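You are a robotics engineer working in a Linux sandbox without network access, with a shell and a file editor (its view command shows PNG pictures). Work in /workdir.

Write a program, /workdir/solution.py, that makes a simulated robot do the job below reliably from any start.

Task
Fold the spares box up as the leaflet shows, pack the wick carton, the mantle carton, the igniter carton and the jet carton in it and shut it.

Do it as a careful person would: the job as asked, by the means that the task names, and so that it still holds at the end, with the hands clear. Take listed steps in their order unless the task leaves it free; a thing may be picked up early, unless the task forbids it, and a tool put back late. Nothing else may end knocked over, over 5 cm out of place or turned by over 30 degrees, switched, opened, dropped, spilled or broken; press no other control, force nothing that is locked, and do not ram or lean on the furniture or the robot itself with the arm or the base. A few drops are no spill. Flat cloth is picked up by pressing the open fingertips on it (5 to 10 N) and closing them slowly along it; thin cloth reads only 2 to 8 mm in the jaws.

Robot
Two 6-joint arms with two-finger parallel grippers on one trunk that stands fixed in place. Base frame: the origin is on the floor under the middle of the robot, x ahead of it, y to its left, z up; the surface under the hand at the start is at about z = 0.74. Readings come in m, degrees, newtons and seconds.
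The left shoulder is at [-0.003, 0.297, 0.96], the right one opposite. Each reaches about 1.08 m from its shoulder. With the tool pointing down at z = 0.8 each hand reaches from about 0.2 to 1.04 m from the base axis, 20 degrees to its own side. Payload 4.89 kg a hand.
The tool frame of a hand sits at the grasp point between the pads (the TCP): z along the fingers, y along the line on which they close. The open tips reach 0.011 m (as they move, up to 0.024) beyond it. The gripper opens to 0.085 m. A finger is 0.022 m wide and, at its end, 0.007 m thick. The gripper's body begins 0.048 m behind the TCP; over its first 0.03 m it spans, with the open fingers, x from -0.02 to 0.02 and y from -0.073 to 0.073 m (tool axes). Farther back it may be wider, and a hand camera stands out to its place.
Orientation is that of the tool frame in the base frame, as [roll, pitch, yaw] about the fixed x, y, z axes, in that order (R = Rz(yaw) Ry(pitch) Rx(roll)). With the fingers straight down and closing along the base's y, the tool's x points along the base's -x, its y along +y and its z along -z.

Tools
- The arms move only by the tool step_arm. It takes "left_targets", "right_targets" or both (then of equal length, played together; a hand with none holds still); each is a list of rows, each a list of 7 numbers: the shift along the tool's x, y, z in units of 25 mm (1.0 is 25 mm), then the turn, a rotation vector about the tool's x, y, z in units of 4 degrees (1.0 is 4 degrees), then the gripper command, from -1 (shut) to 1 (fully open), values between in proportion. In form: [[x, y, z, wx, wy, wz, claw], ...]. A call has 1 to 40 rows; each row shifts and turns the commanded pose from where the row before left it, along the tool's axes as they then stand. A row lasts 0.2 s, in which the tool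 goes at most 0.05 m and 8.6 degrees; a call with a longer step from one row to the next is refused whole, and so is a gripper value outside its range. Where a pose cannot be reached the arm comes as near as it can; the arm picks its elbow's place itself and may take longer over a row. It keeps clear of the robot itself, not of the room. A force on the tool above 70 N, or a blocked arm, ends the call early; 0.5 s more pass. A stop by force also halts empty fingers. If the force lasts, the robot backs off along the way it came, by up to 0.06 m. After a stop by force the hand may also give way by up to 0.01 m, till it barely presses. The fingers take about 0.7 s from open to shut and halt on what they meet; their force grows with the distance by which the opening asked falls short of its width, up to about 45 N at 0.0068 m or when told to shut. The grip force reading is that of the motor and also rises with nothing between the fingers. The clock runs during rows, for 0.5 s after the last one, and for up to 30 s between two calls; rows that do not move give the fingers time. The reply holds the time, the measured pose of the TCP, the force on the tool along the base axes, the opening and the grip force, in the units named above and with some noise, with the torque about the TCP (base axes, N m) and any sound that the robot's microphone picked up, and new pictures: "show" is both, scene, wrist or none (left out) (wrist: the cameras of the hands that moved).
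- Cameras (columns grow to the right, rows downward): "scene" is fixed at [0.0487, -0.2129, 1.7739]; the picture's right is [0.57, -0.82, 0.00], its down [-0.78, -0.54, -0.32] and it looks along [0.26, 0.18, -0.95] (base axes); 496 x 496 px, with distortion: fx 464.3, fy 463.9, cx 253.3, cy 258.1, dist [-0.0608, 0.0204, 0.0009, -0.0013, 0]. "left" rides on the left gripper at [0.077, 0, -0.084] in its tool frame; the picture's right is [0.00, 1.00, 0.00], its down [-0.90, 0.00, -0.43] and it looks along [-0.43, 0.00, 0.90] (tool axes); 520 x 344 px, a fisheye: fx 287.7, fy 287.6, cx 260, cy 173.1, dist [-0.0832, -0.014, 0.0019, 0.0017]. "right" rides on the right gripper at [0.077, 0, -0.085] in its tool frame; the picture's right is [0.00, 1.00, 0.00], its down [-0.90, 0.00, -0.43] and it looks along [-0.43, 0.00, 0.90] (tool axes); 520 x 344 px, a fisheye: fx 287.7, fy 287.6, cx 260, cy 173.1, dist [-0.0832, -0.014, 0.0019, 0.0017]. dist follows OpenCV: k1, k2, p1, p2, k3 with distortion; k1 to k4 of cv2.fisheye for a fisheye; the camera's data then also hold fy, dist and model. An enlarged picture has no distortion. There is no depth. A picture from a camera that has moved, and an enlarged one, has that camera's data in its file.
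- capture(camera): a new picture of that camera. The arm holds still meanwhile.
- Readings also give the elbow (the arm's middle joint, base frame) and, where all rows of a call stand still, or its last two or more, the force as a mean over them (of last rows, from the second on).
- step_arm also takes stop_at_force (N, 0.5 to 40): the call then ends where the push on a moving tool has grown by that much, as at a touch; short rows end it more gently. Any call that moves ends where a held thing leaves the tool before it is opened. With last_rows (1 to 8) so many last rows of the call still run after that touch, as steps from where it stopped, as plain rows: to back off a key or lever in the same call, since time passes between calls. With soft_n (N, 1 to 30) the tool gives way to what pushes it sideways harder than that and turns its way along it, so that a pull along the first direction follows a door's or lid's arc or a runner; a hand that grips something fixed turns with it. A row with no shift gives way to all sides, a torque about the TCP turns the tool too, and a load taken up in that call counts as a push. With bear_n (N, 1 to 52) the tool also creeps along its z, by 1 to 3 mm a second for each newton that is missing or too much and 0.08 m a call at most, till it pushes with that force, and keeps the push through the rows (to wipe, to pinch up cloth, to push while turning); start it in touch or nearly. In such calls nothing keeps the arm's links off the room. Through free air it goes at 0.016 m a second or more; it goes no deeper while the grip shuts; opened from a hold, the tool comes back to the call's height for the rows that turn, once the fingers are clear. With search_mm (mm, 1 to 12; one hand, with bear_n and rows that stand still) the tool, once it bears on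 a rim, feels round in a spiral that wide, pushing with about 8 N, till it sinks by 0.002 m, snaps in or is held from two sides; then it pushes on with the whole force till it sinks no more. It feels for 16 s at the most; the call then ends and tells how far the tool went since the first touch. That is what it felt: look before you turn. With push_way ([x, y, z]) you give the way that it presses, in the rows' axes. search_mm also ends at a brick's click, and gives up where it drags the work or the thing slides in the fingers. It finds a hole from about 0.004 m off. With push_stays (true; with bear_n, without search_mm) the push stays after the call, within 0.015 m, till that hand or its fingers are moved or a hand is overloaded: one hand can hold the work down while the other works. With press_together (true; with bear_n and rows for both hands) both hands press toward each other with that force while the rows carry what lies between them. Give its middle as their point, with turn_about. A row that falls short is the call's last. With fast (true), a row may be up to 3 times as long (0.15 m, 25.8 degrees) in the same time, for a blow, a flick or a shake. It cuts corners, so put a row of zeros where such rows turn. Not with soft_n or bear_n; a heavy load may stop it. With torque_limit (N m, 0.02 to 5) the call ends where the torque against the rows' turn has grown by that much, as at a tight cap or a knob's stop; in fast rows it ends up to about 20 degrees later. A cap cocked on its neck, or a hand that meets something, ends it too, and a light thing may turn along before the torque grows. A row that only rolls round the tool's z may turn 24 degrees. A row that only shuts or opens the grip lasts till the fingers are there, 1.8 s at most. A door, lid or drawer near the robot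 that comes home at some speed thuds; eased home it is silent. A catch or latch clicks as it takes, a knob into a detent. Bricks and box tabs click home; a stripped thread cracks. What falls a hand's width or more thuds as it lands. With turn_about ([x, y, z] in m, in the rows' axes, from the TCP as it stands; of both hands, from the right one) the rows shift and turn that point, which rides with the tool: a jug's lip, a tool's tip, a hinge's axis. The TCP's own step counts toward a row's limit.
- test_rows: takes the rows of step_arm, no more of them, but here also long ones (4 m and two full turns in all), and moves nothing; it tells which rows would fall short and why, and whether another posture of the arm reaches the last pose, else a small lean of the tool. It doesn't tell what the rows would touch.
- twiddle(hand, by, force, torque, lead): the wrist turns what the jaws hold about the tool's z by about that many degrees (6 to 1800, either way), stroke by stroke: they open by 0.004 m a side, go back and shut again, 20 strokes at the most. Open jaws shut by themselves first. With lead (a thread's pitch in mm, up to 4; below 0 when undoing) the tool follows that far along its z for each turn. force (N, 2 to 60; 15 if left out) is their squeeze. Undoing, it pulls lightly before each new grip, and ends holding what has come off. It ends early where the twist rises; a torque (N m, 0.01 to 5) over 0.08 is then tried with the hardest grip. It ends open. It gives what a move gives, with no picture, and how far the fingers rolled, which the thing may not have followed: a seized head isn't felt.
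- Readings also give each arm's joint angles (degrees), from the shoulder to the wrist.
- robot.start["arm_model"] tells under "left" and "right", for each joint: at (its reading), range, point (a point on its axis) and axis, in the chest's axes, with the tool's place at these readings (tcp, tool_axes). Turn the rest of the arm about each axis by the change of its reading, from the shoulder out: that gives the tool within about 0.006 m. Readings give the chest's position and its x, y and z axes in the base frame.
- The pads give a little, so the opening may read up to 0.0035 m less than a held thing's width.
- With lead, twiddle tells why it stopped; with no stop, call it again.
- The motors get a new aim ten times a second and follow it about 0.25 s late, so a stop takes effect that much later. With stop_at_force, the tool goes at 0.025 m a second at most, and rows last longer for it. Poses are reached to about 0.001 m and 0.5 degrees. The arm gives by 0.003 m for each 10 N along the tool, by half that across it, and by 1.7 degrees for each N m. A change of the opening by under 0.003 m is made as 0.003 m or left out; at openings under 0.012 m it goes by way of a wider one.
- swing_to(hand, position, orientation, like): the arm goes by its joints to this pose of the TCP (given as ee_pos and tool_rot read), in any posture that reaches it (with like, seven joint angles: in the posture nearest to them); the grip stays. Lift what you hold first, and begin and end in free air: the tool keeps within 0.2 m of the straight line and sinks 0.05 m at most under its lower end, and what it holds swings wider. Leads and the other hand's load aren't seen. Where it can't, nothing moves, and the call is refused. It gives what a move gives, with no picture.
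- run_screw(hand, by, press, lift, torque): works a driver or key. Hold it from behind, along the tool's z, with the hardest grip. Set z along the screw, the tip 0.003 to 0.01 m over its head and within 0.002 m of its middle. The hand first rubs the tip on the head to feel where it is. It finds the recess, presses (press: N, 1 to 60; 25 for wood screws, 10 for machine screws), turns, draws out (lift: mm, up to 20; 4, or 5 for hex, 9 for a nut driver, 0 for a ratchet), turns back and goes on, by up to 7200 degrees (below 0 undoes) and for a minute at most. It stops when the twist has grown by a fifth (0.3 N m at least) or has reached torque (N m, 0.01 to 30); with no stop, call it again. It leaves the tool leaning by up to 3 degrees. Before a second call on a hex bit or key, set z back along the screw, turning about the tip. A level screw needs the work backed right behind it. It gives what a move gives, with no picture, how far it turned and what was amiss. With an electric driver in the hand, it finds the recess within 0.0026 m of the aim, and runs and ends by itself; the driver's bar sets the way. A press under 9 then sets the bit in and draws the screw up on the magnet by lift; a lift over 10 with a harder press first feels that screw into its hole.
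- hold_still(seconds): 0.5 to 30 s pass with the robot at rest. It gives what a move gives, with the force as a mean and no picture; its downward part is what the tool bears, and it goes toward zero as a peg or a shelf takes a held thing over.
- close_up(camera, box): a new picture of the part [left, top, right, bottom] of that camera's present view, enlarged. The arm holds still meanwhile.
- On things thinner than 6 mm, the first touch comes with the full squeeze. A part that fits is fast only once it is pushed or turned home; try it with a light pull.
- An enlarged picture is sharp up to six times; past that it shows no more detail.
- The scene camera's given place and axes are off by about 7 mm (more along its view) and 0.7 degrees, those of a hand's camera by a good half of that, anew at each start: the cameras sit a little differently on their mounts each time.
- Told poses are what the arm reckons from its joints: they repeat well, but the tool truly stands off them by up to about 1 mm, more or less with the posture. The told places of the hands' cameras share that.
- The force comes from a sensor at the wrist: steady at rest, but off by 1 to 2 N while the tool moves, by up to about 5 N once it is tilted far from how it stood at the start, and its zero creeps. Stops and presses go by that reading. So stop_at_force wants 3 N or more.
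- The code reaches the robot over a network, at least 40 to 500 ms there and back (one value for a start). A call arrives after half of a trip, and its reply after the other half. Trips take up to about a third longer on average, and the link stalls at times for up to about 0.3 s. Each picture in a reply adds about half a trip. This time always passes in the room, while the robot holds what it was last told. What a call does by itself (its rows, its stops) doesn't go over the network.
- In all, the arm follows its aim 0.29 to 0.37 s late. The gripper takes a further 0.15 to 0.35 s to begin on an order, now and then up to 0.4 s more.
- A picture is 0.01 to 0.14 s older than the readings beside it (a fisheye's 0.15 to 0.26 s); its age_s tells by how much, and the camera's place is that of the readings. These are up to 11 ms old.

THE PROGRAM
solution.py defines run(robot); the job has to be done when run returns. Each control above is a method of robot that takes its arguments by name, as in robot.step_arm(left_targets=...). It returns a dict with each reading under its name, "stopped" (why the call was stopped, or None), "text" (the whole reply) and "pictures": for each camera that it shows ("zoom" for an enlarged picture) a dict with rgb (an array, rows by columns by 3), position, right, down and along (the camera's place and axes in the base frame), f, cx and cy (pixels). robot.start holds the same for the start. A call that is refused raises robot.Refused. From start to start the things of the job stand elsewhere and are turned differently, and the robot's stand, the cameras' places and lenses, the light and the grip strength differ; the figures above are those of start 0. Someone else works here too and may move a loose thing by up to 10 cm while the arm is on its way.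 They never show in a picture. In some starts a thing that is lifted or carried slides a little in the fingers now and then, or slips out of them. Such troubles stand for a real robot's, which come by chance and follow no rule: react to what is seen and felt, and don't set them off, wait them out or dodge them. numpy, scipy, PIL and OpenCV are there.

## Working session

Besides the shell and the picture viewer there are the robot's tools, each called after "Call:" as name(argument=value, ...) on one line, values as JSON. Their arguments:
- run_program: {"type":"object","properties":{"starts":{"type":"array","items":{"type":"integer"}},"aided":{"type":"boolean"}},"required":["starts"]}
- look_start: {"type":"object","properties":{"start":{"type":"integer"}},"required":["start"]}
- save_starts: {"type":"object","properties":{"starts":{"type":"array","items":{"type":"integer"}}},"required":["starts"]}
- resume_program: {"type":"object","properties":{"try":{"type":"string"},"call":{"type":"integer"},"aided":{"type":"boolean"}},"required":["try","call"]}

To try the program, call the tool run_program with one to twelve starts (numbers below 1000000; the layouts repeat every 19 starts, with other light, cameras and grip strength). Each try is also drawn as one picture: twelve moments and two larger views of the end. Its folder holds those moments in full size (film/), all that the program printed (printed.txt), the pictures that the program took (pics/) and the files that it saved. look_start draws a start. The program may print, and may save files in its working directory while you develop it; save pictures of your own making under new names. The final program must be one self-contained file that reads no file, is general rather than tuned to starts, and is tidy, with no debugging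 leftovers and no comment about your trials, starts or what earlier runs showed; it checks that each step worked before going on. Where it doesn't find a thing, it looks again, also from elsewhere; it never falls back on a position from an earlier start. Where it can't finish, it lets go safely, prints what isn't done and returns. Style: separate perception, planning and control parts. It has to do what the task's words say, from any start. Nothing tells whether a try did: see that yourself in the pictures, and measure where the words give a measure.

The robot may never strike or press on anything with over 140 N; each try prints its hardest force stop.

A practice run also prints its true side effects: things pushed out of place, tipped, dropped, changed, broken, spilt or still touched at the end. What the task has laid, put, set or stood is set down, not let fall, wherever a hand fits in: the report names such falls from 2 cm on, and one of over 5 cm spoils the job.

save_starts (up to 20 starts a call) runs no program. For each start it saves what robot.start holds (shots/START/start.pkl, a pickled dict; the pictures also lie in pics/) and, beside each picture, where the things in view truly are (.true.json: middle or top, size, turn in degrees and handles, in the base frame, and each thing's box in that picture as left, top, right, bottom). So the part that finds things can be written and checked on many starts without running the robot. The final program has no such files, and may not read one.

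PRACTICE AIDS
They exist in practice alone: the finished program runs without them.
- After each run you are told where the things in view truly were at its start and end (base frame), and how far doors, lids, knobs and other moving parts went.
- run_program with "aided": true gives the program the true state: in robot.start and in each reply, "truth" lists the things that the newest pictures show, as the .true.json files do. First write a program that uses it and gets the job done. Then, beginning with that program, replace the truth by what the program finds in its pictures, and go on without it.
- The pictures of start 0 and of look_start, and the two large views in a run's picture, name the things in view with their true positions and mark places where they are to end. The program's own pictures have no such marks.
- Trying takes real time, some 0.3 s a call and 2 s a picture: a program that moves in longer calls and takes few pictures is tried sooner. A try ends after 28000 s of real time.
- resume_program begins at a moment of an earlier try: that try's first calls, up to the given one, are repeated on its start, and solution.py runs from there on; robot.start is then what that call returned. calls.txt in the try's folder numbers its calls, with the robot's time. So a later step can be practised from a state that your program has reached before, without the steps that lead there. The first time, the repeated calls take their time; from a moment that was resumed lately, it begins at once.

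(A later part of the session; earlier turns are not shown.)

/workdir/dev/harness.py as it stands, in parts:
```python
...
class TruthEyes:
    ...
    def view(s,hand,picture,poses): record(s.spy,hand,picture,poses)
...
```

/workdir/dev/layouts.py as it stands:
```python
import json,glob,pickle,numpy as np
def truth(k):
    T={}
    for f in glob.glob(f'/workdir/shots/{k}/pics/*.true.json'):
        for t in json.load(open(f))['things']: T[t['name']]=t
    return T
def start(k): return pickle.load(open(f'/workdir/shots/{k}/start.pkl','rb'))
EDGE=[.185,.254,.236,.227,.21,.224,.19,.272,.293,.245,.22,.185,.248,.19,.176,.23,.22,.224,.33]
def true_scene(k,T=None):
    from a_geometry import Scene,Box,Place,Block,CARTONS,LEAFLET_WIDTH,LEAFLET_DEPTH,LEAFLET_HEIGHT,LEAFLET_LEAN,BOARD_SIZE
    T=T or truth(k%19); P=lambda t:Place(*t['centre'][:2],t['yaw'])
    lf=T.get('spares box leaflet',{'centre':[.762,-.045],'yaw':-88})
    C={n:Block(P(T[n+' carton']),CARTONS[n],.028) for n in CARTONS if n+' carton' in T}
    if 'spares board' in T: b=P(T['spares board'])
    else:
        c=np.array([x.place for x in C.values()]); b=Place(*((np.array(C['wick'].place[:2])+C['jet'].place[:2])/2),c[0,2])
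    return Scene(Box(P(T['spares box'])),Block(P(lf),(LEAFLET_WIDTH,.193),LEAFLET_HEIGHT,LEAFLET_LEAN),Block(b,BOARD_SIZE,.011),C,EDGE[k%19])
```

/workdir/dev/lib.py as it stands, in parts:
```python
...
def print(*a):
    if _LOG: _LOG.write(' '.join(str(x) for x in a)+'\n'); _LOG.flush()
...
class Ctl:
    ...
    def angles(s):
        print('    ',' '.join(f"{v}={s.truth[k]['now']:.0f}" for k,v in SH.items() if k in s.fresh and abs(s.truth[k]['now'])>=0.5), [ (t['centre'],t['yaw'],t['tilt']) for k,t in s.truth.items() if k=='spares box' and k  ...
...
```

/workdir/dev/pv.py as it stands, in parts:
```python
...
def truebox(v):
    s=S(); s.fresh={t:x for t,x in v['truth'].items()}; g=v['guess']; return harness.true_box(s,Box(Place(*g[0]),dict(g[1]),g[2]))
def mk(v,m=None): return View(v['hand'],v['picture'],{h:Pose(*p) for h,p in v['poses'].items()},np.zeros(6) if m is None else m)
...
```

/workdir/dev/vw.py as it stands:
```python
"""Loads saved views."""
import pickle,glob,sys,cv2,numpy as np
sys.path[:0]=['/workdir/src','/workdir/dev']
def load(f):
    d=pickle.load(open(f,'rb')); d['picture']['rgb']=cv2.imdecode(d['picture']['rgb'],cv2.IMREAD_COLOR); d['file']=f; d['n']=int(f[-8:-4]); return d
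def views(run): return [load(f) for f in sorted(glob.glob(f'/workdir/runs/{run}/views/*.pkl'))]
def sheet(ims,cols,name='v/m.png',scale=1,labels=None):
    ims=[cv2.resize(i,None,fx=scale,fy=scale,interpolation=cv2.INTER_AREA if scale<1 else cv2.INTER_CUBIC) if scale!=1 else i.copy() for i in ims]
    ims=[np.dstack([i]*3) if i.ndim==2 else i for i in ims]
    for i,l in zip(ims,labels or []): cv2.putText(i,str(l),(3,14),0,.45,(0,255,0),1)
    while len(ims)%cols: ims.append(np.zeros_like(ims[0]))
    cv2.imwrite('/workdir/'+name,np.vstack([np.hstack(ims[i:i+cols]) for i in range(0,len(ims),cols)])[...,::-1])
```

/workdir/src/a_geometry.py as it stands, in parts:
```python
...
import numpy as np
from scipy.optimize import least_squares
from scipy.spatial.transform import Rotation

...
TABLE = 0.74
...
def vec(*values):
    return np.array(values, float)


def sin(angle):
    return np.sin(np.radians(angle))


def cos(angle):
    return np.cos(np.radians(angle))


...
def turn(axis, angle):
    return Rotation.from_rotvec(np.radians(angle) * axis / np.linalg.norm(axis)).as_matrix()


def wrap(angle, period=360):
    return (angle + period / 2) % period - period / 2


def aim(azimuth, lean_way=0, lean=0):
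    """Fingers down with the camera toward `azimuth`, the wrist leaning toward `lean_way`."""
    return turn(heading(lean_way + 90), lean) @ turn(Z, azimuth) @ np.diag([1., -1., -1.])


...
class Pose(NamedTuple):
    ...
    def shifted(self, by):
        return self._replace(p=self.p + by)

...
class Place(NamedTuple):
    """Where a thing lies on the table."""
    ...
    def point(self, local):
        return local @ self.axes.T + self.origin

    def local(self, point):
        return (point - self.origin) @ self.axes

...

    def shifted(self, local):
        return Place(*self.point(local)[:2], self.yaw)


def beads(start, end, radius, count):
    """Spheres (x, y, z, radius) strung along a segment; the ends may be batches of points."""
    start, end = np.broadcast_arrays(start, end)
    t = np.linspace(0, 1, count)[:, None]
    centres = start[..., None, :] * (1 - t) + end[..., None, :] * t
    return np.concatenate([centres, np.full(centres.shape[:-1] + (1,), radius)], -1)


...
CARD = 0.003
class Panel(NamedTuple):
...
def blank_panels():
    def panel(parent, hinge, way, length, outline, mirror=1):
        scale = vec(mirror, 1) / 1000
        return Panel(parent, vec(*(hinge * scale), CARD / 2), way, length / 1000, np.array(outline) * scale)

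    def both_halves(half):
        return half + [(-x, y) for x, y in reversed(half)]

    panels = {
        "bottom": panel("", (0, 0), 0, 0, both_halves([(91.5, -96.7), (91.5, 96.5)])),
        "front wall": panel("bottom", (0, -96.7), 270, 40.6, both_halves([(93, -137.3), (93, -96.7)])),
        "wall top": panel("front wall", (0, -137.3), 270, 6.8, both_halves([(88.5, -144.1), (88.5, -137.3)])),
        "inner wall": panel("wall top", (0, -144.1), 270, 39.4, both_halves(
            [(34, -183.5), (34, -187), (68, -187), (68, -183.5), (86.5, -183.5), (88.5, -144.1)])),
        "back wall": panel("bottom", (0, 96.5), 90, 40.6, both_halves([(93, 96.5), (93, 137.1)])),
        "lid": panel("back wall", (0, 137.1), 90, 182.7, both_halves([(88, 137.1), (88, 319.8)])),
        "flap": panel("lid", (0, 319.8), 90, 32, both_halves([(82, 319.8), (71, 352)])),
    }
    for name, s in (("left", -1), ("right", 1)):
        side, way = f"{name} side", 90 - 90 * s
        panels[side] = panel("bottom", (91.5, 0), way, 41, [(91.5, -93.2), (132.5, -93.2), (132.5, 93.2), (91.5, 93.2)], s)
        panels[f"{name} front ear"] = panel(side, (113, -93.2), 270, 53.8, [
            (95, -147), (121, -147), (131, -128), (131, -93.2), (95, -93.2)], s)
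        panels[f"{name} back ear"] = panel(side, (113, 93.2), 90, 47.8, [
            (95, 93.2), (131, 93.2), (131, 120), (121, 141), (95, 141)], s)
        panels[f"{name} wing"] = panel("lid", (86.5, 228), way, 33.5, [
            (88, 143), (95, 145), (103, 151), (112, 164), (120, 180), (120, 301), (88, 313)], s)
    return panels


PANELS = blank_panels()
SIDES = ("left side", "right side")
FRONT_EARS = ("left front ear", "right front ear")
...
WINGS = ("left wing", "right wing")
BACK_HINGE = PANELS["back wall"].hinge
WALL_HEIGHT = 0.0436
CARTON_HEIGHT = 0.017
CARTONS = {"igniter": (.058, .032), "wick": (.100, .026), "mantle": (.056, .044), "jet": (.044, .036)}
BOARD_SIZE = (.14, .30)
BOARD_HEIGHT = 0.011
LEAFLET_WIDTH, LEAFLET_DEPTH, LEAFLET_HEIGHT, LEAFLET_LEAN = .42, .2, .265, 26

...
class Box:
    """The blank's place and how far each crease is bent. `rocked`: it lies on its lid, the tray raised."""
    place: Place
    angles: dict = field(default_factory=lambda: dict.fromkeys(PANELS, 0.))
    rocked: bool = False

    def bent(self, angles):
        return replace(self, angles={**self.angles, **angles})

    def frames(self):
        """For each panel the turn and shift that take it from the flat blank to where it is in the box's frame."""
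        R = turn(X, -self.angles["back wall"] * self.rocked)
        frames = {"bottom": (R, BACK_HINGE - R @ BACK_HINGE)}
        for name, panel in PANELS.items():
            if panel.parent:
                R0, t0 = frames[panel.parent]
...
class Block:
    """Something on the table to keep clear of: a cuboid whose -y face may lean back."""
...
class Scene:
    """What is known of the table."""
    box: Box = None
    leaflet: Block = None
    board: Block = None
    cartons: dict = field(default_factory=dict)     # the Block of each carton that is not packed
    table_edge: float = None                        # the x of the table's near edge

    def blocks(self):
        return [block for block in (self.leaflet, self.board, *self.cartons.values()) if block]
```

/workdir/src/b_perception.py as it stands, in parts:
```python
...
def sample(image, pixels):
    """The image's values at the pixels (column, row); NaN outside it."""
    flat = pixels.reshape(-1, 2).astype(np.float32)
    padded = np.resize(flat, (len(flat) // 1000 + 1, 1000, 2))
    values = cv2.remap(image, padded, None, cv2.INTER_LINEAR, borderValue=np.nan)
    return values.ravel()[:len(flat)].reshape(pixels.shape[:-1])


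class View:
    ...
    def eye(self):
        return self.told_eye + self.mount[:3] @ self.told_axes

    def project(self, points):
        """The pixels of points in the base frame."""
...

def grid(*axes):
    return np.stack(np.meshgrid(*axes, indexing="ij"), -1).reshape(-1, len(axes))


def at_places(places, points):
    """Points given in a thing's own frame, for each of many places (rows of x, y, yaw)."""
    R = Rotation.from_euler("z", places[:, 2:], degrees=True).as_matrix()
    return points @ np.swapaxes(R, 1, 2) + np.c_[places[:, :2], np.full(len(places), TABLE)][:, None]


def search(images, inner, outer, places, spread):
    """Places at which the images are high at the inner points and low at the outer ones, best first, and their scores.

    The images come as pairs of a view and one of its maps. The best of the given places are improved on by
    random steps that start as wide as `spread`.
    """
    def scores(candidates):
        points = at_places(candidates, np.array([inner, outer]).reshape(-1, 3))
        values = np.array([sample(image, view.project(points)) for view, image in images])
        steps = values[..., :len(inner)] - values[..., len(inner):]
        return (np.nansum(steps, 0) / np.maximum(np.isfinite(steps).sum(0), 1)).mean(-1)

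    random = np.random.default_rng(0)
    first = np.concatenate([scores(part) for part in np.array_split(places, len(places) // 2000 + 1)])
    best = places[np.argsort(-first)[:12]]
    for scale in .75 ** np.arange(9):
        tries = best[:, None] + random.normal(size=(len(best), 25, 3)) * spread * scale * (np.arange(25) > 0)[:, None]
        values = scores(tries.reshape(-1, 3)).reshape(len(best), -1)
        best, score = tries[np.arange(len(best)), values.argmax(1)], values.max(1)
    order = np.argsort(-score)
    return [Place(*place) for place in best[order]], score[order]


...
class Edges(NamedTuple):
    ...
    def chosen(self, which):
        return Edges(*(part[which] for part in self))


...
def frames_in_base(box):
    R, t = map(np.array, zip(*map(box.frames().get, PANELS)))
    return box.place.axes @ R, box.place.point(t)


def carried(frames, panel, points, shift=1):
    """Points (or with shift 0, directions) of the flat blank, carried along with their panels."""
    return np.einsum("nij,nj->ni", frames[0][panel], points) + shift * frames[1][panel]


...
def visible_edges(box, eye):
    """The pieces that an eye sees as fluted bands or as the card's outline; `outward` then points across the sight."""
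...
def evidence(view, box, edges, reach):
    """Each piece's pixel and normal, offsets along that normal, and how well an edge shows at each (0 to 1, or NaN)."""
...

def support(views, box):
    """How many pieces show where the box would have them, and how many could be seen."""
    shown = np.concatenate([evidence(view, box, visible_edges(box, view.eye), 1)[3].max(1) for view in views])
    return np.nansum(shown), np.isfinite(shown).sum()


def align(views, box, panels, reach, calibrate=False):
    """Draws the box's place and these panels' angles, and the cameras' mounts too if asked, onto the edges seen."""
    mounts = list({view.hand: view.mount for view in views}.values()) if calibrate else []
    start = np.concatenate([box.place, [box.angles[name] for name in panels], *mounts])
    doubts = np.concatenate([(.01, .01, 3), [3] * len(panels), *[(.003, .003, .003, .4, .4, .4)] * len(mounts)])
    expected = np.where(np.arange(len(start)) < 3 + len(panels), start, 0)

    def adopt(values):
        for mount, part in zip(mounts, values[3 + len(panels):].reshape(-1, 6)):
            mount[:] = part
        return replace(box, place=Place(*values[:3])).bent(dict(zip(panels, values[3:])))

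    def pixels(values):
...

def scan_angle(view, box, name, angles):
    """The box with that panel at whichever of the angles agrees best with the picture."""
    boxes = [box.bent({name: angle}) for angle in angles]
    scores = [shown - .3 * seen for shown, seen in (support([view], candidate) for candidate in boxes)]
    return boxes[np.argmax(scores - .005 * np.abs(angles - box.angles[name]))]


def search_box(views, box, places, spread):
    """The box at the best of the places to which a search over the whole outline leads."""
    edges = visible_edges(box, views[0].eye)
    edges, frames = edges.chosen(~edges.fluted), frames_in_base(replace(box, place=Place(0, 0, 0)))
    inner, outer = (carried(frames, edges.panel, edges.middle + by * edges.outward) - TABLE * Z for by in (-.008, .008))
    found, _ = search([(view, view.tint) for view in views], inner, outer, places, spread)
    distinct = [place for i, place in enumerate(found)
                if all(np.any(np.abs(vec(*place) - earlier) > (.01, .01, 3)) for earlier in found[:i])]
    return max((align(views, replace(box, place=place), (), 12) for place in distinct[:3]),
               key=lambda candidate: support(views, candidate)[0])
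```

```bash
cd /workdir; cat > /tmp/t4.py <<'E'
import sys,time; sys.path[:0]=['/workdir/dev']
from pv import *
from collections import defaultdict
M=pickle.load(open('/tmp/mounts.pkl','rb')); R=defaultdict(list); names=list(PANELS)
for run in M:
    for v in views(run):
        if not v['guess'] or 'pack' in v['step']: continue
        w=mk(v,M[run][v['hand']]); T=truebox(v)
        e=visible_edges(T,w.eye); p,n,o,E=evidence(w,T,e,3); F=frames_in_base(T)
        px=np.sum((w.project(carried(F,e.panel,e.middle+.001*e.outward))-p)*n,1)
        for i in range(len(p)):
            if np.isfinite(E[i]).all() and E[i].max()>.6 and not e.fluted[i] and abs(T.angles[names[e.panel[i]]])<3:
                k=E[i]**8; out=np.cross(e.span[i],Z); out*=np.sign(out@e.outward[i])
                R[(names[e.panel[i]],int(np.round(np.degrees(np.arctan2(out[1],out[0])))))].append(k@o/k.sum()/px[i])
for k in sorted(R):
    if len(R[k])>15: print(k,len(R[k]),'%.2f +- %.2f'%(np.median(R[k]),np.std(R[k])))
v=views('042_start14')[4]
for n,t in v['truth'].items():
    if 'pivot' in t or n=='spares box': print(n,{k:x for k,x in t.items() if k in('centre','size','pivot','yaw')}, np.round(truebox(v).place.local(np.array(t.get('pivot',t['centre'])))*1000,1), np.round(truebox(v).place.local(np.array(t['centre']))*1000,1))
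E
python /tmp/t4.py
```

```text
('back wall', -180) 61 -1.19 +- 0.55
('back wall', 0) 70 -1.01 +- 0.55
('flap', 19) 145 0.63 +- 0.78
('flap', 90) 481 0.81 +- 0.73
('flap', 161) 145 0.30 +- 0.67
('front wall', -180) 30 0.38 +- 0.57
('front wall', 0) 43 -0.03 +- 0.92
('inner wall', -177) 87 0.37 +- 0.58
('inner wall', -90) 367 -0.20 +- 0.69
('inner wall', -3) 71 -0.07 +- 0.81
('left back ear', 90) 36 0.19 +- 0.63
('left back ear', 155) 33 -0.26 +- 0.47
('left back ear', 180) 34 -0.54 +- 0.40
('left front ear', 180) 38 -0.16 +- 0.50
('left side', 180) 255 -0.01 +- 0.58
('left wing', -153) 85 0.08 +- 0.53
('left wing', -145) 88 -0.30 +- 0.54
('left wing', -127) 82 -0.89 +- 0.69
('left wing', 111) 118 0.21 +- 0.73
('left wing', 180) 372 -0.31 +- 0.57
('right back ear', 0) 29 -0.57 +- 0.43
('right back ear', 25) 28 -0.44 +- 0.46
('right back ear', 90) 27 -0.30 +- 0.60
('right front ear', 0) 36 -0.48 +- 0.59
('right side', 0) 236 -0.11 +- 0.46
('right wing', -53) 74 -0.18 +- 0.67
('right wing', -35) 76 0.20 +- 0.51
('right wing', -27) 79 0.31 +- 0.52
('right wing', 0) 480 0.10 +- 0.58
('right wing', 69) 135 0.52 +- 0.68
spares box {'centre': [0.369, 0.282, 0.741], 'size': [0.183, 0.193, 0.003], 'yaw': -47.0} [-0.8 -0.2  1. ] [-0.8 -0.2  1. ]
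spares box left back ear {'centre': [0.379, 0.443, 0.741], 'pivot': [0.361, 0.427, 0.741]} [-112.5   92.5    1. ] [-112.   116.6    1. ]
spares box back wall {'centre': [0.455, 0.361, 0.741], 'pivot': [0.44, 0.347, 0.741]} [-0.2 96.1  1. ] [ -0.2 116.6   1. ]
spares box left side {'centre': [0.293, 0.364, 0.741], 'pivot': [0.307, 0.349, 0.741]} [-92.1  -0.1   1. ] [-112.6   -0.2    1. ]
spares box left lid wing {'centre': [0.47, 0.514, 0.741], 'pivot': [0.478, 0.501, 0.741]} [-87.2 228.6   1. ] [-102.2  231.6    1. ]
spares box lid {'centre': [0.537, 0.437, 0.741], 'pivot': [0.47, 0.375, 0.741]} [ -0.3 137.1   1. ] [-2.000e-01  2.284e+02  1.000e+00]
spares box right back ear {'centre': [0.531, 0.279, 0.741], 'pivot': [0.514, 0.262, 0.741]} [112.5  92.5   1. ] [111.6 116.5   1. ]
spares box right side {'centre': [0.446, 0.199, 0.741], 'pivot': [0.432, 0.214, 0.741]} [91.9 -0.2  1. ] [112.4  -0.2   1. ]
spares box left front ear {'centre': [0.207, 0.283, 0.741], 'pivot': [0.225, 0.301, 0.741]} [-112.6  -92.9    1. ] [-111.7 -118.3    1. ]
spares box front wall {'centre': [0.284, 0.202, 0.741], 'pivot': [0.299, 0.216, 0.741]} [  0.  -96.4   1. ] [ 1.000e-01 -1.169e+02  1.000e+00]
spares box right lid wing {'centre': [0.609, 0.364, 0.741], 'pivot': [0.597, 0.373, 0.741]} [ 87.5 228.9   1. ] [102.3 231.5   1. ]
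```

```bash
cd /workdir; python - <<'E'
s=open('src/a_geometry.py').read()
s=s.replace('90, 32, both_halves([(82, 319.8), (71, 352)])','90, 32.5, both_halves([(82.3, 319.8), (71.2, 352.6)])').replace('[(93, 96.5), (93, 137.1)]','[(92, 96.5), (92, 137.1)]').replace('(131, -128), (131, -93.2)','(130.6, -128), (130.6, -93.2)').replace('(131, 93.2), (131, 120)','(130.6, 93.2), (130.6, 120)')
open('src/a_geometry.py','w').write(s)
E
cat > /tmp/t5.py <<'E'
import sys,time; sys.path[:0]=['/workdir/dev']
from pv import *
M=pickle.load(open('/tmp/mounts.pkl','rb')); ims=[]
for run in ('041_start1','042_start11','042_start14'):
    V=views(run)
    for v in [V[0]]+[x for x in V if 'pack' in x['step']][:1]+[x for x in V if 'shut' in x['step']][1:2]:
        w=mk(v,M[run][v['hand']]); o=''
        for n,(l,b) in CARTONS.items():
            t=v['truth'].get(n+' carton')
            if not t: continue
            P=Place(*t['centre'][:2],t['yaw']); z=t['centre'][2]+.0085-TABLE
            ring=np.array([(x,s*(b/2-.002),z) for x in np.linspace(-l/2+.005,l/2-.005,8) for s in(1,-1)]); q=w.project(P.point(ring))
            o+=f' {n} %5.2f %5.2f'%(np.nanmedian(sample(w.green-w.red,q)),np.nanmedian(sample(w.blue-w.green,q)))
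            if 'pack' in v['step'] and run[-1]=='4':
                g=grid(np.arange(-.06,.06,.00033),np.arange(-.03,.03,.00033),[z]); q=w.project(P.point(g)).reshape(364,182,2).astype(np.float32); ims.append(cv2.remap(v['picture']['rgb'],q,None,cv2.INTER_CUBIC))
        print(run,v['n'],o)
sheet(ims,4)
E
python /tmp/t5.py
```

```text
041_start1 6  igniter  0.16  0.19 wick -0.25 -0.00 mantle -0.11 -0.51 jet  0.21 -0.08
041_start1 227  igniter  0.32  0.35 wick -0.42  0.01 mantle -0.20 -0.98 jet  0.33 -0.13
041_start1 275  igniter  0.15  0.21 wick -0.34  0.00 mantle -0.03 -0.41 jet  0.22 -0.11
042_start11 6  igniter  0.16  0.15 wick -0.21 -0.02 mantle  0.01 -0.33 jet  0.21 -0.14
042_start11 258  igniter  0.31  0.28 wick -0.50 -0.05 mantle  0.01 -0.41 jet  0.45 -0.37
042_start11 306  igniter  0.17  0.17 wick -0.35 -0.05 mantle -0.03 -0.48 jet  0.20 -0.17
042_start14 6  igniter  0.09  0.15 wick -0.22 -0.03 mantle -0.11 -0.43 jet  0.16 -0.14
042_start14 258  igniter  0.26  0.31 wick -0.54 -0.04 mantle -0.15 -0.78 jet  0.36 -0.30
042_start14 306  igniter  0.05  0.14 wick -0.50 -0.12 mantle -0.27 -0.83 jet  0.12 -0.29
```

View /workdir/v/m.png

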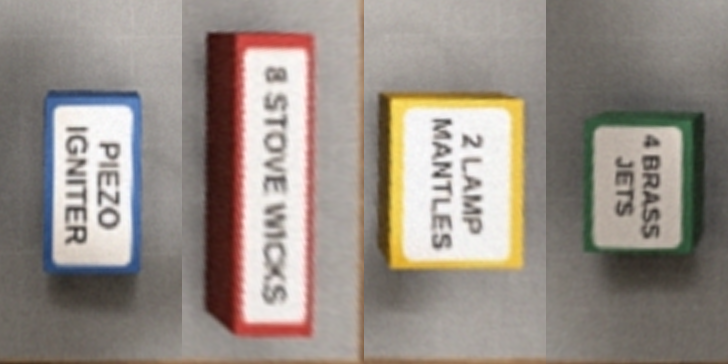

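```bash
cd /workdir; cat >> src/b_perception.py <<'E'


# ======================================================================================
# Perception, 3: the other things on the table
# ======================================================================================

def rectangle(size, inset, height, count=8):
    """Points along the four sides of a level rectangle, that far inside it."""
    shares, half = np.linspace(-.8, .8, count), np.array(size) / 2
    return np.concatenate([grid(shares * half[0], (inset - half[1], half[1] - inset), [height]),
                           grid((inset - half[0], half[0] - inset), shares * half[1], [height])])


def find_table_edge(views):
    """The x at which the wood begins."""
    ys = np.arange(-.25, .6, .02)
    found, score = search([(view, view.brown) for view in views],
                          grid((.005, .02, .04), ys, [0]), grid((-.005, -.02, -.04), ys, [0]),
                          grid(np.arange(.1, .42, .005), [0], [0]), vec(.003, 0, 0))
    return found[0].x if score[0] > .15 else None


def find_board(views):
    """The grey board, which stands out from the brown of the table."""
    inner, outer = (np.concatenate([rectangle(BOARD_SIZE, side * by, BOARD_HEIGHT) for by in (.004, .014)]) for side in (1, -1))
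    found, score = search([(view, 1 - view.brown) for view in views], inner, outer,
                          grid(np.arange(.25, .7, .015), np.arange(-.45, .3, .015), np.arange(-90, 90, 8.)), vec(.008, .008, 4))
    return Block(found[0], BOARD_SIZE, BOARD_HEIGHT) if score[0] > .55 else None


def find_leaflet(views):
    """The leaflet, by the white margins of its leaning face."""
    def margins(inset):
        half = LEAFLET_WIDTH / 2
        x, up = np.r_[grid(np.linspace(-.9, .9, 16) * half, [inset]), grid((inset - half, half - inset), np.linspace(.03, .15, 6))].T
        return np.c_[x, up * sin(LEAFLET_LEAN) - LEAFLET_DEPTH / 2, up * cos(LEAFLET_LEAN)]

    inner, outer = (np.concatenate([margins(side * by) for by in (.004, .01, .02)]) for side in (1, -1))
    found, score = search([(view, 1 - view.brown) for view in views], inner, outer,
                          grid(np.arange(.55, .95, .015), np.arange(-.35, .5, .02), np.arange(-135, -44, 5.)), vec(.008, .01, 3))
    return Block(found[0], (LEAFLET_WIDTH, LEAFLET_DEPTH), LEAFLET_HEIGHT, LEAFLET_LEAN) if score[0] > .4 else None


CARTON_HUES = {"wick": 175, "mantle": 272, "igniter": 45, "jet": 335}


def find_carton(view, name, around, reach, floor):
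    """A carton near a point, by the coloured frame round its label. `floor` tells how high it stands at a place."""
    cell = .002
    colour = cos(CARTON_HUES[name]) * (view.green - view.red) + sin(CARTON_HUES[name]) * (view.blue - view.green)

    def frame(height):
        ring, label, beyond = (rectangle(CARTONS[name], inset, height + CARTON_HEIGHT) for inset in (.002, .007, -.004))
        return np.r_[ring, ring], np.r_[label, beyond]

    inner, outer = frame(floor(around))
    steps = np.arange(-reach, reach, cell)
    cells = grid(around[0] + steps, around[1] + steps, [TABLE + inner[0, 2]])
    plan = cv2.GaussianBlur(np.nan_to_num(sample(colour, view.project(cells))).reshape(len(steps), -1), (0, 0), .7)
    guesses = []
    for yaw in range(-90, 90, 6):
        kernel = np.zeros((65, 65), np.float32)
        for points, sign in ((inner, 1), (outer, -1)):
            np.add.at(kernel, tuple(np.round(points @ turn(Z, yaw).T / cell + 32).astype(int).T[:2]), sign)
        guesses.append((*cells[cv2.filter2D(plan, -1, kernel).argmax(), :2], yaw))
    for _ in range(2):
        found, score = search([(view, colour)], inner, outer, np.array(guesses), vec(.002, .002, 3))
        inner, outer = frame(floor(found[0].origin))
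    return Block(found[0], CARTONS[name], inner[0, 2]), score[0]
E
cat > /tmp/t6.py <<'E'
import sys,time; sys.path[:0]=['/workdir/dev']
from pv import *
import layouts, b_perception as bp
M=pickle.load(open('/tmp/mounts.pkl','rb'))
def err(b,t,per=360): d=t.local(b.origin); return '%5.1f %5.1f %5.1f'%(d[0]*1000,d[1]*1000,wrap(b.yaw-t.yaw,per))
s0=bp.search; last=[0]
def s1(*a): r=s0(*a); last[0]=r[1][0]; return r
bp.search=s1
for run in M:
    k=int(run.split('start')[1]); sc=layouts.true_scene(k); V=views(run); W=[mk(v,M[run][v['hand']]) for v in V if v['step'].startswith('find')]; t=time.time()
    print(run,'edge',find_table_edge(W),sc.table_edge,last[0],find_table_edge(W[:3]),last[0])
    print('  board',err(find_board(W[:3]).place,sc.board.place,180),last[0]); print('  leaflet',err(find_leaflet(W[:3]).place,sc.leaflet.place),last[0],time.time()-t)
    for v in [V[0]]+[x for x in V if 'pack' in x['step']]+[x for x in V if 'shut' in x['step']][1::2]:
        w=mk(v,M[run][v['hand']]); o=''; t0=time.time()
        for n in CARTONS:
            t=v['truth'].get(n+' carton'); z=t['centre'][2]-.0085-TABLE if t else .011
            b,s=find_carton(w,n,w.eye+(.05,0,0),.25,lambda p:z); o+=f' | {n[:3]} {s:.2f} '+(err(b.place,Place(*t['centre'][:2],t['yaw']),180) if t else '--')
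        print('   ',v['n'],o,round(time.time()-t0,1))
E
python /tmp/t6.py
```

```text
041_start1 edge 0.23410700725932965 0.254 0.9379221857408176 0.23360016764117278 0.8761986232235143
  board   1.7  -3.1  -0.1 0.9919993082682292
  leaflet  -7.7  -9.2   0.6 0.9088696676587301 2.067338705062866
    6  | ign 0.18   1.1  -0.5  -0.4 | wic 0.40   1.1  -3.5   0.6 | man 0.38   1.5  -1.0  -0.1 | jet 0.15   0.1  -0.3  -0.9 0.4
    227  | ign 0.42   0.7  -0.4  -0.3 | wic 0.51   0.3  -2.0  -1.1 | man 0.65   1.0  -0.3  -0.3 | jet 0.30   0.9  -0.6  -0.4 0.4
    237  | ign 0.22  71.6 -404.4 -76.9 | wic 0.70   0.1  -1.1  -0.2 | man 0.59   1.0  -0.8  -0.0 | jet 0.18  26.6 219.1  88.8 0.4
    247  | ign 0.28  76.0 -416.6  12.2 | wic 0.07  49.0 -336.3 -75.0 | man 0.68   1.3  -0.9  -0.4 | jet 0.19  11.2 139.5  89.8 0.4
    257  | ign 0.12 -87.4 -470.0 -77.2 | wic 0.12 -73.7 -363.5 -77.2 | man 0.10 -96.6 -330.1  12.6 | jet 0.32   1.2  -0.0  -0.2 0.4
    275  | ign 0.35  -0.3  -1.1   1.0 | wic 0.35   0.4   0.4  -1.0 | man 0.21  -0.2  -0.9  -0.4 | jet 0.17   0.2  -0.4  -0.2 0.4
    301  | ign 0.12  -7.6 -52.3  87.3 | wic 0.04 234.0 -67.2   0.9 | man 0.11 -53.0  52.9  87.3 | jet 0.02 241.1 -28.9  87.6 0.4
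042_start6 edge 0.18525389267307613 0.19 0.5271038090623846 0.1842224077177869 0.3986570373062015
  board   0.8   2.4  -0.0 0.9832661946614584
  leaflet  -1.4   4.6   0.0 0.929749503968254 1.6968994140625
    6  | ign 0.12  -0.1   0.8   0.4 | wic 0.18   0.1  -1.0   0.6 | man 0.15   0.3   0.0  -0.1 | jet 0.12  -0.1   0.7  -0.0 0.4
042_start11 edge 0.18593985171583566 0.185 0.598367727511305 0.1854448906746077 0.4077097969153746
  board  -0.4   0.2  -0.0 0.9975229899088542
  leaflet   0.4   3.8  -0.3 0.9236072358630952 1.6144356727600098
    6  | ign 0.18  -0.5   0.1   0.3 | wic 0.29  -0.6  -1.9   0.2 | man 0.22   0.3  -0.3  -0.3 | jet 0.15  -1.0   0.7   0.8 0.4
    258  | ign 0.38   0.6   0.5  -0.1 | wic 0.48   0.2   0.4  -0.1 | man 0.33  -1.4  -1.0   1.4 | jet 0.39  -1.0   0.1  -0.3 0.4
    268  | ign 0.39   1.8 -403.2   8.6 | wic 0.72   0.2  -0.1   0.2 | man 0.99   0.9  -0.0  -0.4 | jet 0.23 -10.7 140.0  89.7 0.4
    278  | ign 0.23   1.4 -400.9   7.7 | wic 0.11  34.6 -496.8   8.1 | man 0.62   0.9   0.5  -0.5 | jet 0.28  -1.5  -0.6   0.7 0.4
    288  | ign 0.12  49.1 -562.6   8.0 | wic 0.09  34.3 -491.1   6.8 | man 0.11  37.2 -455.2 -81.8 | jet 0.31  -0.9   0.6  -0.3 0.4
    306  | ign 0.37   0.1   0.2   0.7 | wic 0.40  -0.4   1.2  -0.1 | man 0.23  -8.8  -3.2  89.7 | jet 0.18  -0.2   0.9   0.0 0.4
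    332  | ign 0.13 -- | wic 0.07 -- | man 0.19 -- | jet 0.02 -- 0.4
042_start14 edge 0.11332961941844452 0.176 0.7323209383074935 0.184495682653623 0.4619279412952196
  board  -0.4  -0.7  -0.4 0.9979248046875
  leaflet   0.5   4.8   0.5 0.9233669704861113 1.662566900253296
    6  | ign 0.16   0.9  -0.5  -0.8 | wic 0.31   0.7  -3.4  -0.3 | man 0.32   0.7  -0.9  -0.2 | jet 0.14   1.7  -0.1   0.7 0.4
    258  | ign 0.40   1.1   0.2  -0.7 | wic 0.54   0.9  -1.7  -0.6 | man 0.65   0.3   0.1   0.1 | jet 0.37   0.1   0.3  -0.1 0.4
    268  | ign 0.36  16.1 -321.1  15.7 | wic 0.69   1.1   0.7   0.0 | man 0.93   0.3   0.3  -0.8 | jet 0.21  -8.5 140.4  89.0 0.4
    278  | ign 0.32   8.9 -319.5  15.4 | wic 0.28   0.0  -6.9   6.2 | man 0.83   0.6   0.6  -0.7 | jet 0.24   0.0   0.4   0.2 0.4
    288  | ign 0.11  74.7 -475.1  15.2 | wic 0.10  59.3 -404.4  15.7 | man 0.10  10.3 -348.8 -74.4 | jet 0.34  -0.2   0.5  -1.4 0.4
    306  | ign 0.37  -2.0   0.1   0.6 | wic 0.41  -0.9   1.1  -0.4 | man 0.52  -3.2   2.7   1.0 | jet 0.20  -3.5  39.5 -88.3 0.4
    332  | ign 0.10 -- | wic 0.07 -- | man 0.10 -- | jet 0.01 -- 0.4
```

```bash
cd /workdir; python - <<'E'
g=open('src/a_geometry.py').read(); p=open('src/b_perception.py').read()
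def cut(s,start,end):
    i=s.index(start); j=s.index(end,i); return s[:i]+s[j:],s[i:j]
p,grid=cut(p,'def grid(','def at_places'); p,atp=cut(p,'def at_places','def search(');p,rect=cut(p,'def rectangle(','def find_table_edge')
g=g.replace('def aim(azimuth',grid+rect+'def aim(azimuth').replace('def beads(',atp+'def beads(')
g=g.replace('from scipy.optimize import least_squares\n','')
g=g.replace('''CARTONS = {"igniter": (.058, .032), "wick": (.100, .026), "mantle": (.056, .044), "jet": (.044, .036)}''','''CARTONS = {"wick": (.100, .026), "mantle": (.056, .044), "igniter": (.058, .032), "jet": (.044, .036)}''')
g=g.replace('.42, .2, .265, 26','.42, .194, .265, 26')
g=g.replace('''BACK_HINGE = PANELS''','''LOCKED_TRAY = {**dict.fromkeys(SIDES + FRONT_EARS, 90), "front wall": 89, "wall top": 93, "inner wall": 86}
BACK_HINGE = PANELS''')
g=g.replace('''    rocked: bool = False

''','''    rocked: bool = False
    locked: bool = False

''').replace('''    """The blank's place and how far each crease is bent. `rocked`: it lies on its lid, the tray raised."""''','''    """The blank's place and how far each crease is bent.

    `rocked`: it lies on its lid, with the tray raised. `locked`: the front wall's tabs hold the tray in shape.
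    """''')
g=g.replace('''    cartons: dict = field(default_factory=dict)     # the Block of each carton that is not packed''','''    cartons: dict = field(default_factory=dict)     # the Block of each carton that is not packed
    packed: dict = field(default_factory=dict)      # the Place, in the box's frame, of each that is''')
g=g.rstrip('\n')+'''

    def in_tray(self, point):
        return np.abs(self.box.place.local(point)[:2]).max() < .088

    def floor_at(self, point):
        """The height above the table of what a carton at this point would stand on."""
        if np.all(np.abs(self.board.place.local(point)[:2]) < np.array(BOARD_SIZE) / 2):
            return BOARD_HEIGHT
        return CARD if self.in_tray(point) else 0.
'''
g=g.replace('''    def shifted(self, local):
        return Place(*self.point(local)[:2], self.yaw)
''','''    def shifted(self, local):
        return Place(*self.point(local)[:2], self.yaw)

    def place(self, local):
        return Place(*self.point(vec(local.x, local.y, 0))[:2], self.yaw + local.yaw)

    def local_place(self, place):
        return Place(*self.local(place.origin)[:2], place.yaw - self.yaw)
''')
open('src/a_geometry.py','w').write(g)

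p=p.replace('grid(np.arange(.1, .42, .005), [0], [0])','grid(np.arange(.16, .42, .005), [0], [0])')
p=p.replace('''    edges = visible_edges(box, views[0].eye)
    edges, frames = edges.chosen(~edges.fluted), frames_in_base(replace(box, place=Place(0, 0, 0)))
''','''    edges, frames = visible_edges(box, views[0].eye), frames_in_base(replace(box, place=Place(0, 0, 0)))
''')
p=p.replace('(.003, .003, .003, .4, .4, .4)','(.003, .003, .005, .35, .35, .35)')
p,_=cut(p,'def support(views','def align(')
p=p.replace('def align(','''def shown_edges(views, box):
    """For each piece that the views could show: how well it shows, and whether it runs along the box's y."""
    shown, lengthwise = [], []
    for view in views:
        edges = visible_edges(box, view.eye)
        shown.append(evidence(view, box, edges, 1)[3].max(1))
        spans = carried(frames_in_base(box), edges.panel, edges.span, 0) @ box.place.axes
        lengthwise.append(np.abs(spans[:, 1]) > 2 * np.abs(spans[:, 0]))
    shown, lengthwise = np.concatenate(shown), np.concatenate(lengthwise)
    return shown[np.isfinite(shown)], lengthwise[np.isfinite(shown)]


def agreement(views, box):
    return np.sum(shown_edges(views, box)[0] - .3)


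def pinned_down(views, box):
    """Whether enough edges show, both ways, to be sure of the box's place."""
    shown, lengthwise = shown_edges(views, box)
    return all(part.sum() > max(4, .38 * len(part)) for part in (shown[lengthwise], shown[~lengthwise]))


def align(''')
p,_=cut(p,'def scan_angle(','def search_box(')
p=p.replace('def search_box(','''def scan_angle(views, box, name):
    """The box with that panel at the angle that agrees best with the views, and whether no other angle comes near."""
    angles = np.arange(-78 if name.endswith("ear") else 0, 125 if name in SIDES + ("flap",) else 100, 3.)
    scores = np.array([agreement(views, box.bent({name: angle})) for angle in angles])
    scores -= .005 * np.abs(angles - box.angles[name])
    best = angles[scores.argmax()]
    return box.bent({name: best}), scores.max() - scores[np.abs(angles - best) > 20].max() > .7


def search_box(''')
p=p.replace('''    """The box at the best of the places to which a search over the whole outline leads."""''','''    """The box at the best of the places to which a search for its whole outline leads, or where it was."""''')
p=p.replace('''    return max((align(views, replace(box, place=place), (), 12) for place in distinct[:3]),
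               key=lambda candidate: support(views, candidate)[0])
''','''    return max((align(views, replace(box, place=place), (), 12) for place in [box.place] + distinct[:3]),
               key=lambda candidate: agreement(views, candidate))


def find_blank(views):
    places = grid(np.arange(.25, .66, .02), np.arange(-.1, .5, .02), np.arange(-180, 180, 8.))
    box = search_box(views, Box(Place(*views[-1].eye[:2], 0)), places, vec(.01, .01, 4))
    return box._replace_yaw if False else replace(box, place=box.place._replace(yaw=wrap(box.place.yaw)))


def fit_box(views, box, unsure):
    """The box as the views show it, near where it was, and whether the angles of the unsure panels are clear."""
    steps = np.arange(-.12, .121, .015)
    box = search_box(views, box, box.place + grid(steps, steps, np.arange(-36, 37, 6.)), vec(.008, .008, 3))
    clear = True
    for name in unsure:
        box, distinct = scan_angle(views, box, name)
        clear &= distinct
    loose = [name for name, angle in box.angles.items() if abs(angle) > 10 and not (box.locked and name in LOCKED_TRAY)]
    if "back wall" in loose and "lid" not in loose and not box.rocked:
        loose.append("lid")
    return align(views, box, loose, 6), clear
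''').replace("box._replace_yaw if False else ","")
p=p.replace('''CARTON_HUES = {"wick": 175, "mantle": 272, "igniter": 45, "jet": 335}''','''CARTON_HUES = {"wick": 182, "mantle": 268, "igniter": 48, "jet": 322}''')
p=p.replace('''    colour = cos(CARTON_HUES[name]) * (view.green - view.red) + sin(CARTON_HUES[name]) * (view.blue - view.green)
''','''    chroma = ((view.green - view.red) + 1j * (view.blue - view.green)) * np.exp(-1j * np.radians(CARTON_HUES[name]))
    colour = np.clip(chroma.real - np.abs(chroma.imag), 0, .4).astype(np.float32)
''')
p=p.replace('''    inner, outer = frame(floor(around))''','''    inner, outer = frame(floor(vec(*around[:2], TABLE)))''')
p=p.replace("    return Block(found[0], CARTONS[name], inner[0, 2]), score[0]","    return Block(found[0], CARTONS[name], inner[0, 2]), score[0]  # DEVSCORE")
open('src/b_perception.py','w').write(p)
E
sed -i "s/^    print(run,'edge'.*/    print(run,'edge',find_table_edge(W))/" /tmp/t6.py; python /tmp/t6.py | grep -v 'board\|leaflet'
```

```text
041_start1 edge 0.2341070072593296
    6  | wic 0.24   1.5  -1.4   0.5 | man 0.28   1.4  -0.6  -0.1 | ign 0.18   1.0  -0.6  -1.0 | jet 0.10   0.1  -0.2  -0.6 0.5
    227  | wic 0.26   0.4   0.0  -0.4 | man 0.32   0.9  -0.0  -0.1 | ign 0.34   0.5  -0.3  -0.6 | jet 0.22   0.9  -0.7  -0.7 0.5
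    237  | wic 0.33   0.9  -0.6  -0.4 | man 0.37   0.6  -1.0  -0.2 | ign 0.02 133.2 -339.5  22.8 | jet 0.00  -8.8 132.2  -0.2 0.4
    247  | wic 0.01 251.9 -262.0  16.5 | man 0.35   0.6  -1.5  -0.7 | ign 0.01  67.8 -380.5  12.1 | jet 0.00  31.7 183.0  10.0 0.4
    257  | wic 0.03 -197.1 -523.4 -56.2 | man 0.04 -126.2 -376.2 -79.7 | ign 0.02 -73.4 -431.3 -77.0 | jet 0.25   1.2  -0.0  -0.6 0.4
    275  | wic 0.30   0.2  -0.8  -0.8 | man 0.25   0.0  -1.2   0.0 | ign 0.23  -0.3  -1.2   1.0 | jet 0.14   0.7  -0.4  -2.5 0.4
    301  | wic 0.02 -163.0 -286.0   0.8 | man 0.04  11.9  61.7   1.7 | ign 0.01 -14.6 -23.1  32.9 | jet 0.00 237.8 -43.0  67.3 0.4
042_start6 edge 0.18526552171995625
    6  | wic 0.18   0.1  -1.0   0.6 | man 0.15   0.3   0.1   0.2 | ign 0.08   0.1   0.4   0.8 | jet 0.10  -0.0   0.7  -0.1 0.4
042_start11 edge 0.1859398517158356
    6  | wic 0.26  -0.7  -1.3  -0.2 | man 0.22   0.4  -0.2  -0.5 | ign 0.17  -0.5   0.2   0.4 | jet 0.16  -1.3   0.6   0.8 0.4
    258  | wic 0.30   0.0   1.3  -0.2 | man 0.29   0.9   0.6   0.5 | ign 0.33   0.7   0.5  -0.1 | jet 0.30  -0.7   0.1  -0.3 0.4
    268  | wic 0.37   0.4   0.3   0.4 | man 0.31   1.0   0.8  -0.3 | ign 0.00 -24.6 -355.4 -82.0 | jet 0.19  -1.2  -1.4  -0.1 0.4
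    278  | wic 0.02 -25.2 -571.0 -55.6 | man 0.33   0.5   1.3   0.3 | ign 0.00   0.9 -415.9 -84.8 | jet 0.23  -1.4  -1.0  -0.4 0.4
    288  | wic 0.03 107.3 -653.9 -79.6 | man 0.02  45.4 -533.2  11.4 | ign 0.00  16.7 -556.3  89.0 | jet 0.30  -0.9   0.6  -0.1 0.4
    306  | wic 0.31  -0.1  -0.1  -0.5 | man 0.21  -0.2  -0.5   0.3 | ign 0.21  -0.2   0.3  -1.0 | jet 0.18   0.0   1.0   0.2 0.4
    332  | wic 0.01 -- | man 0.10 -- | ign 0.01 -- | jet 0.01 -- 0.4
042_start14 edge 0.18481471953431006
    6  | wic 0.24   0.4  -1.9  -0.3 | man 0.25   0.6  -0.8  -0.0 | ign 0.13   1.0  -0.6  -1.0 | jet 0.13   1.8  -0.2   0.2 0.4
    258  | wic 0.29   1.2   0.4  -0.3 | man 0.37   0.7  -0.0  -0.2 | ign 0.32   1.1   0.3  -0.8 | jet 0.30   0.3   0.1  -0.9 0.4
    268  | wic 0.36   1.1   0.5  -0.4 | man 0.37   0.8   0.6  -0.2 | ign 0.13  -0.4  -2.1  -1.4 | jet 0.15  -0.1   0.5   0.9 0.4
    278  | wic 0.15  -0.2  -4.9   6.6 | man 0.37   0.6   1.0  -0.5 | ign 0.00 -177.8 -632.8 -74.0 | jet 0.19   0.0   0.3   0.1 0.4
    288  | wic 0.03  62.0 -624.4 -66.9 | man 0.03  62.6 -365.0 -75.5 | ign 0.00  48.1 -453.2  46.7 | jet 0.30   0.2   0.7  -0.5 0.4
    306  | wic 0.29  -0.9  -0.4  -0.6 | man 0.20   0.2   0.2  -1.1 | ign 0.14  -2.2   0.2   0.3 | jet 0.13  -1.8   2.0   1.5 0.4
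    332  | wic 0.03 -- | man 0.05 -- | ign 0.00 -- | jet 0.00 -- 0.4
```

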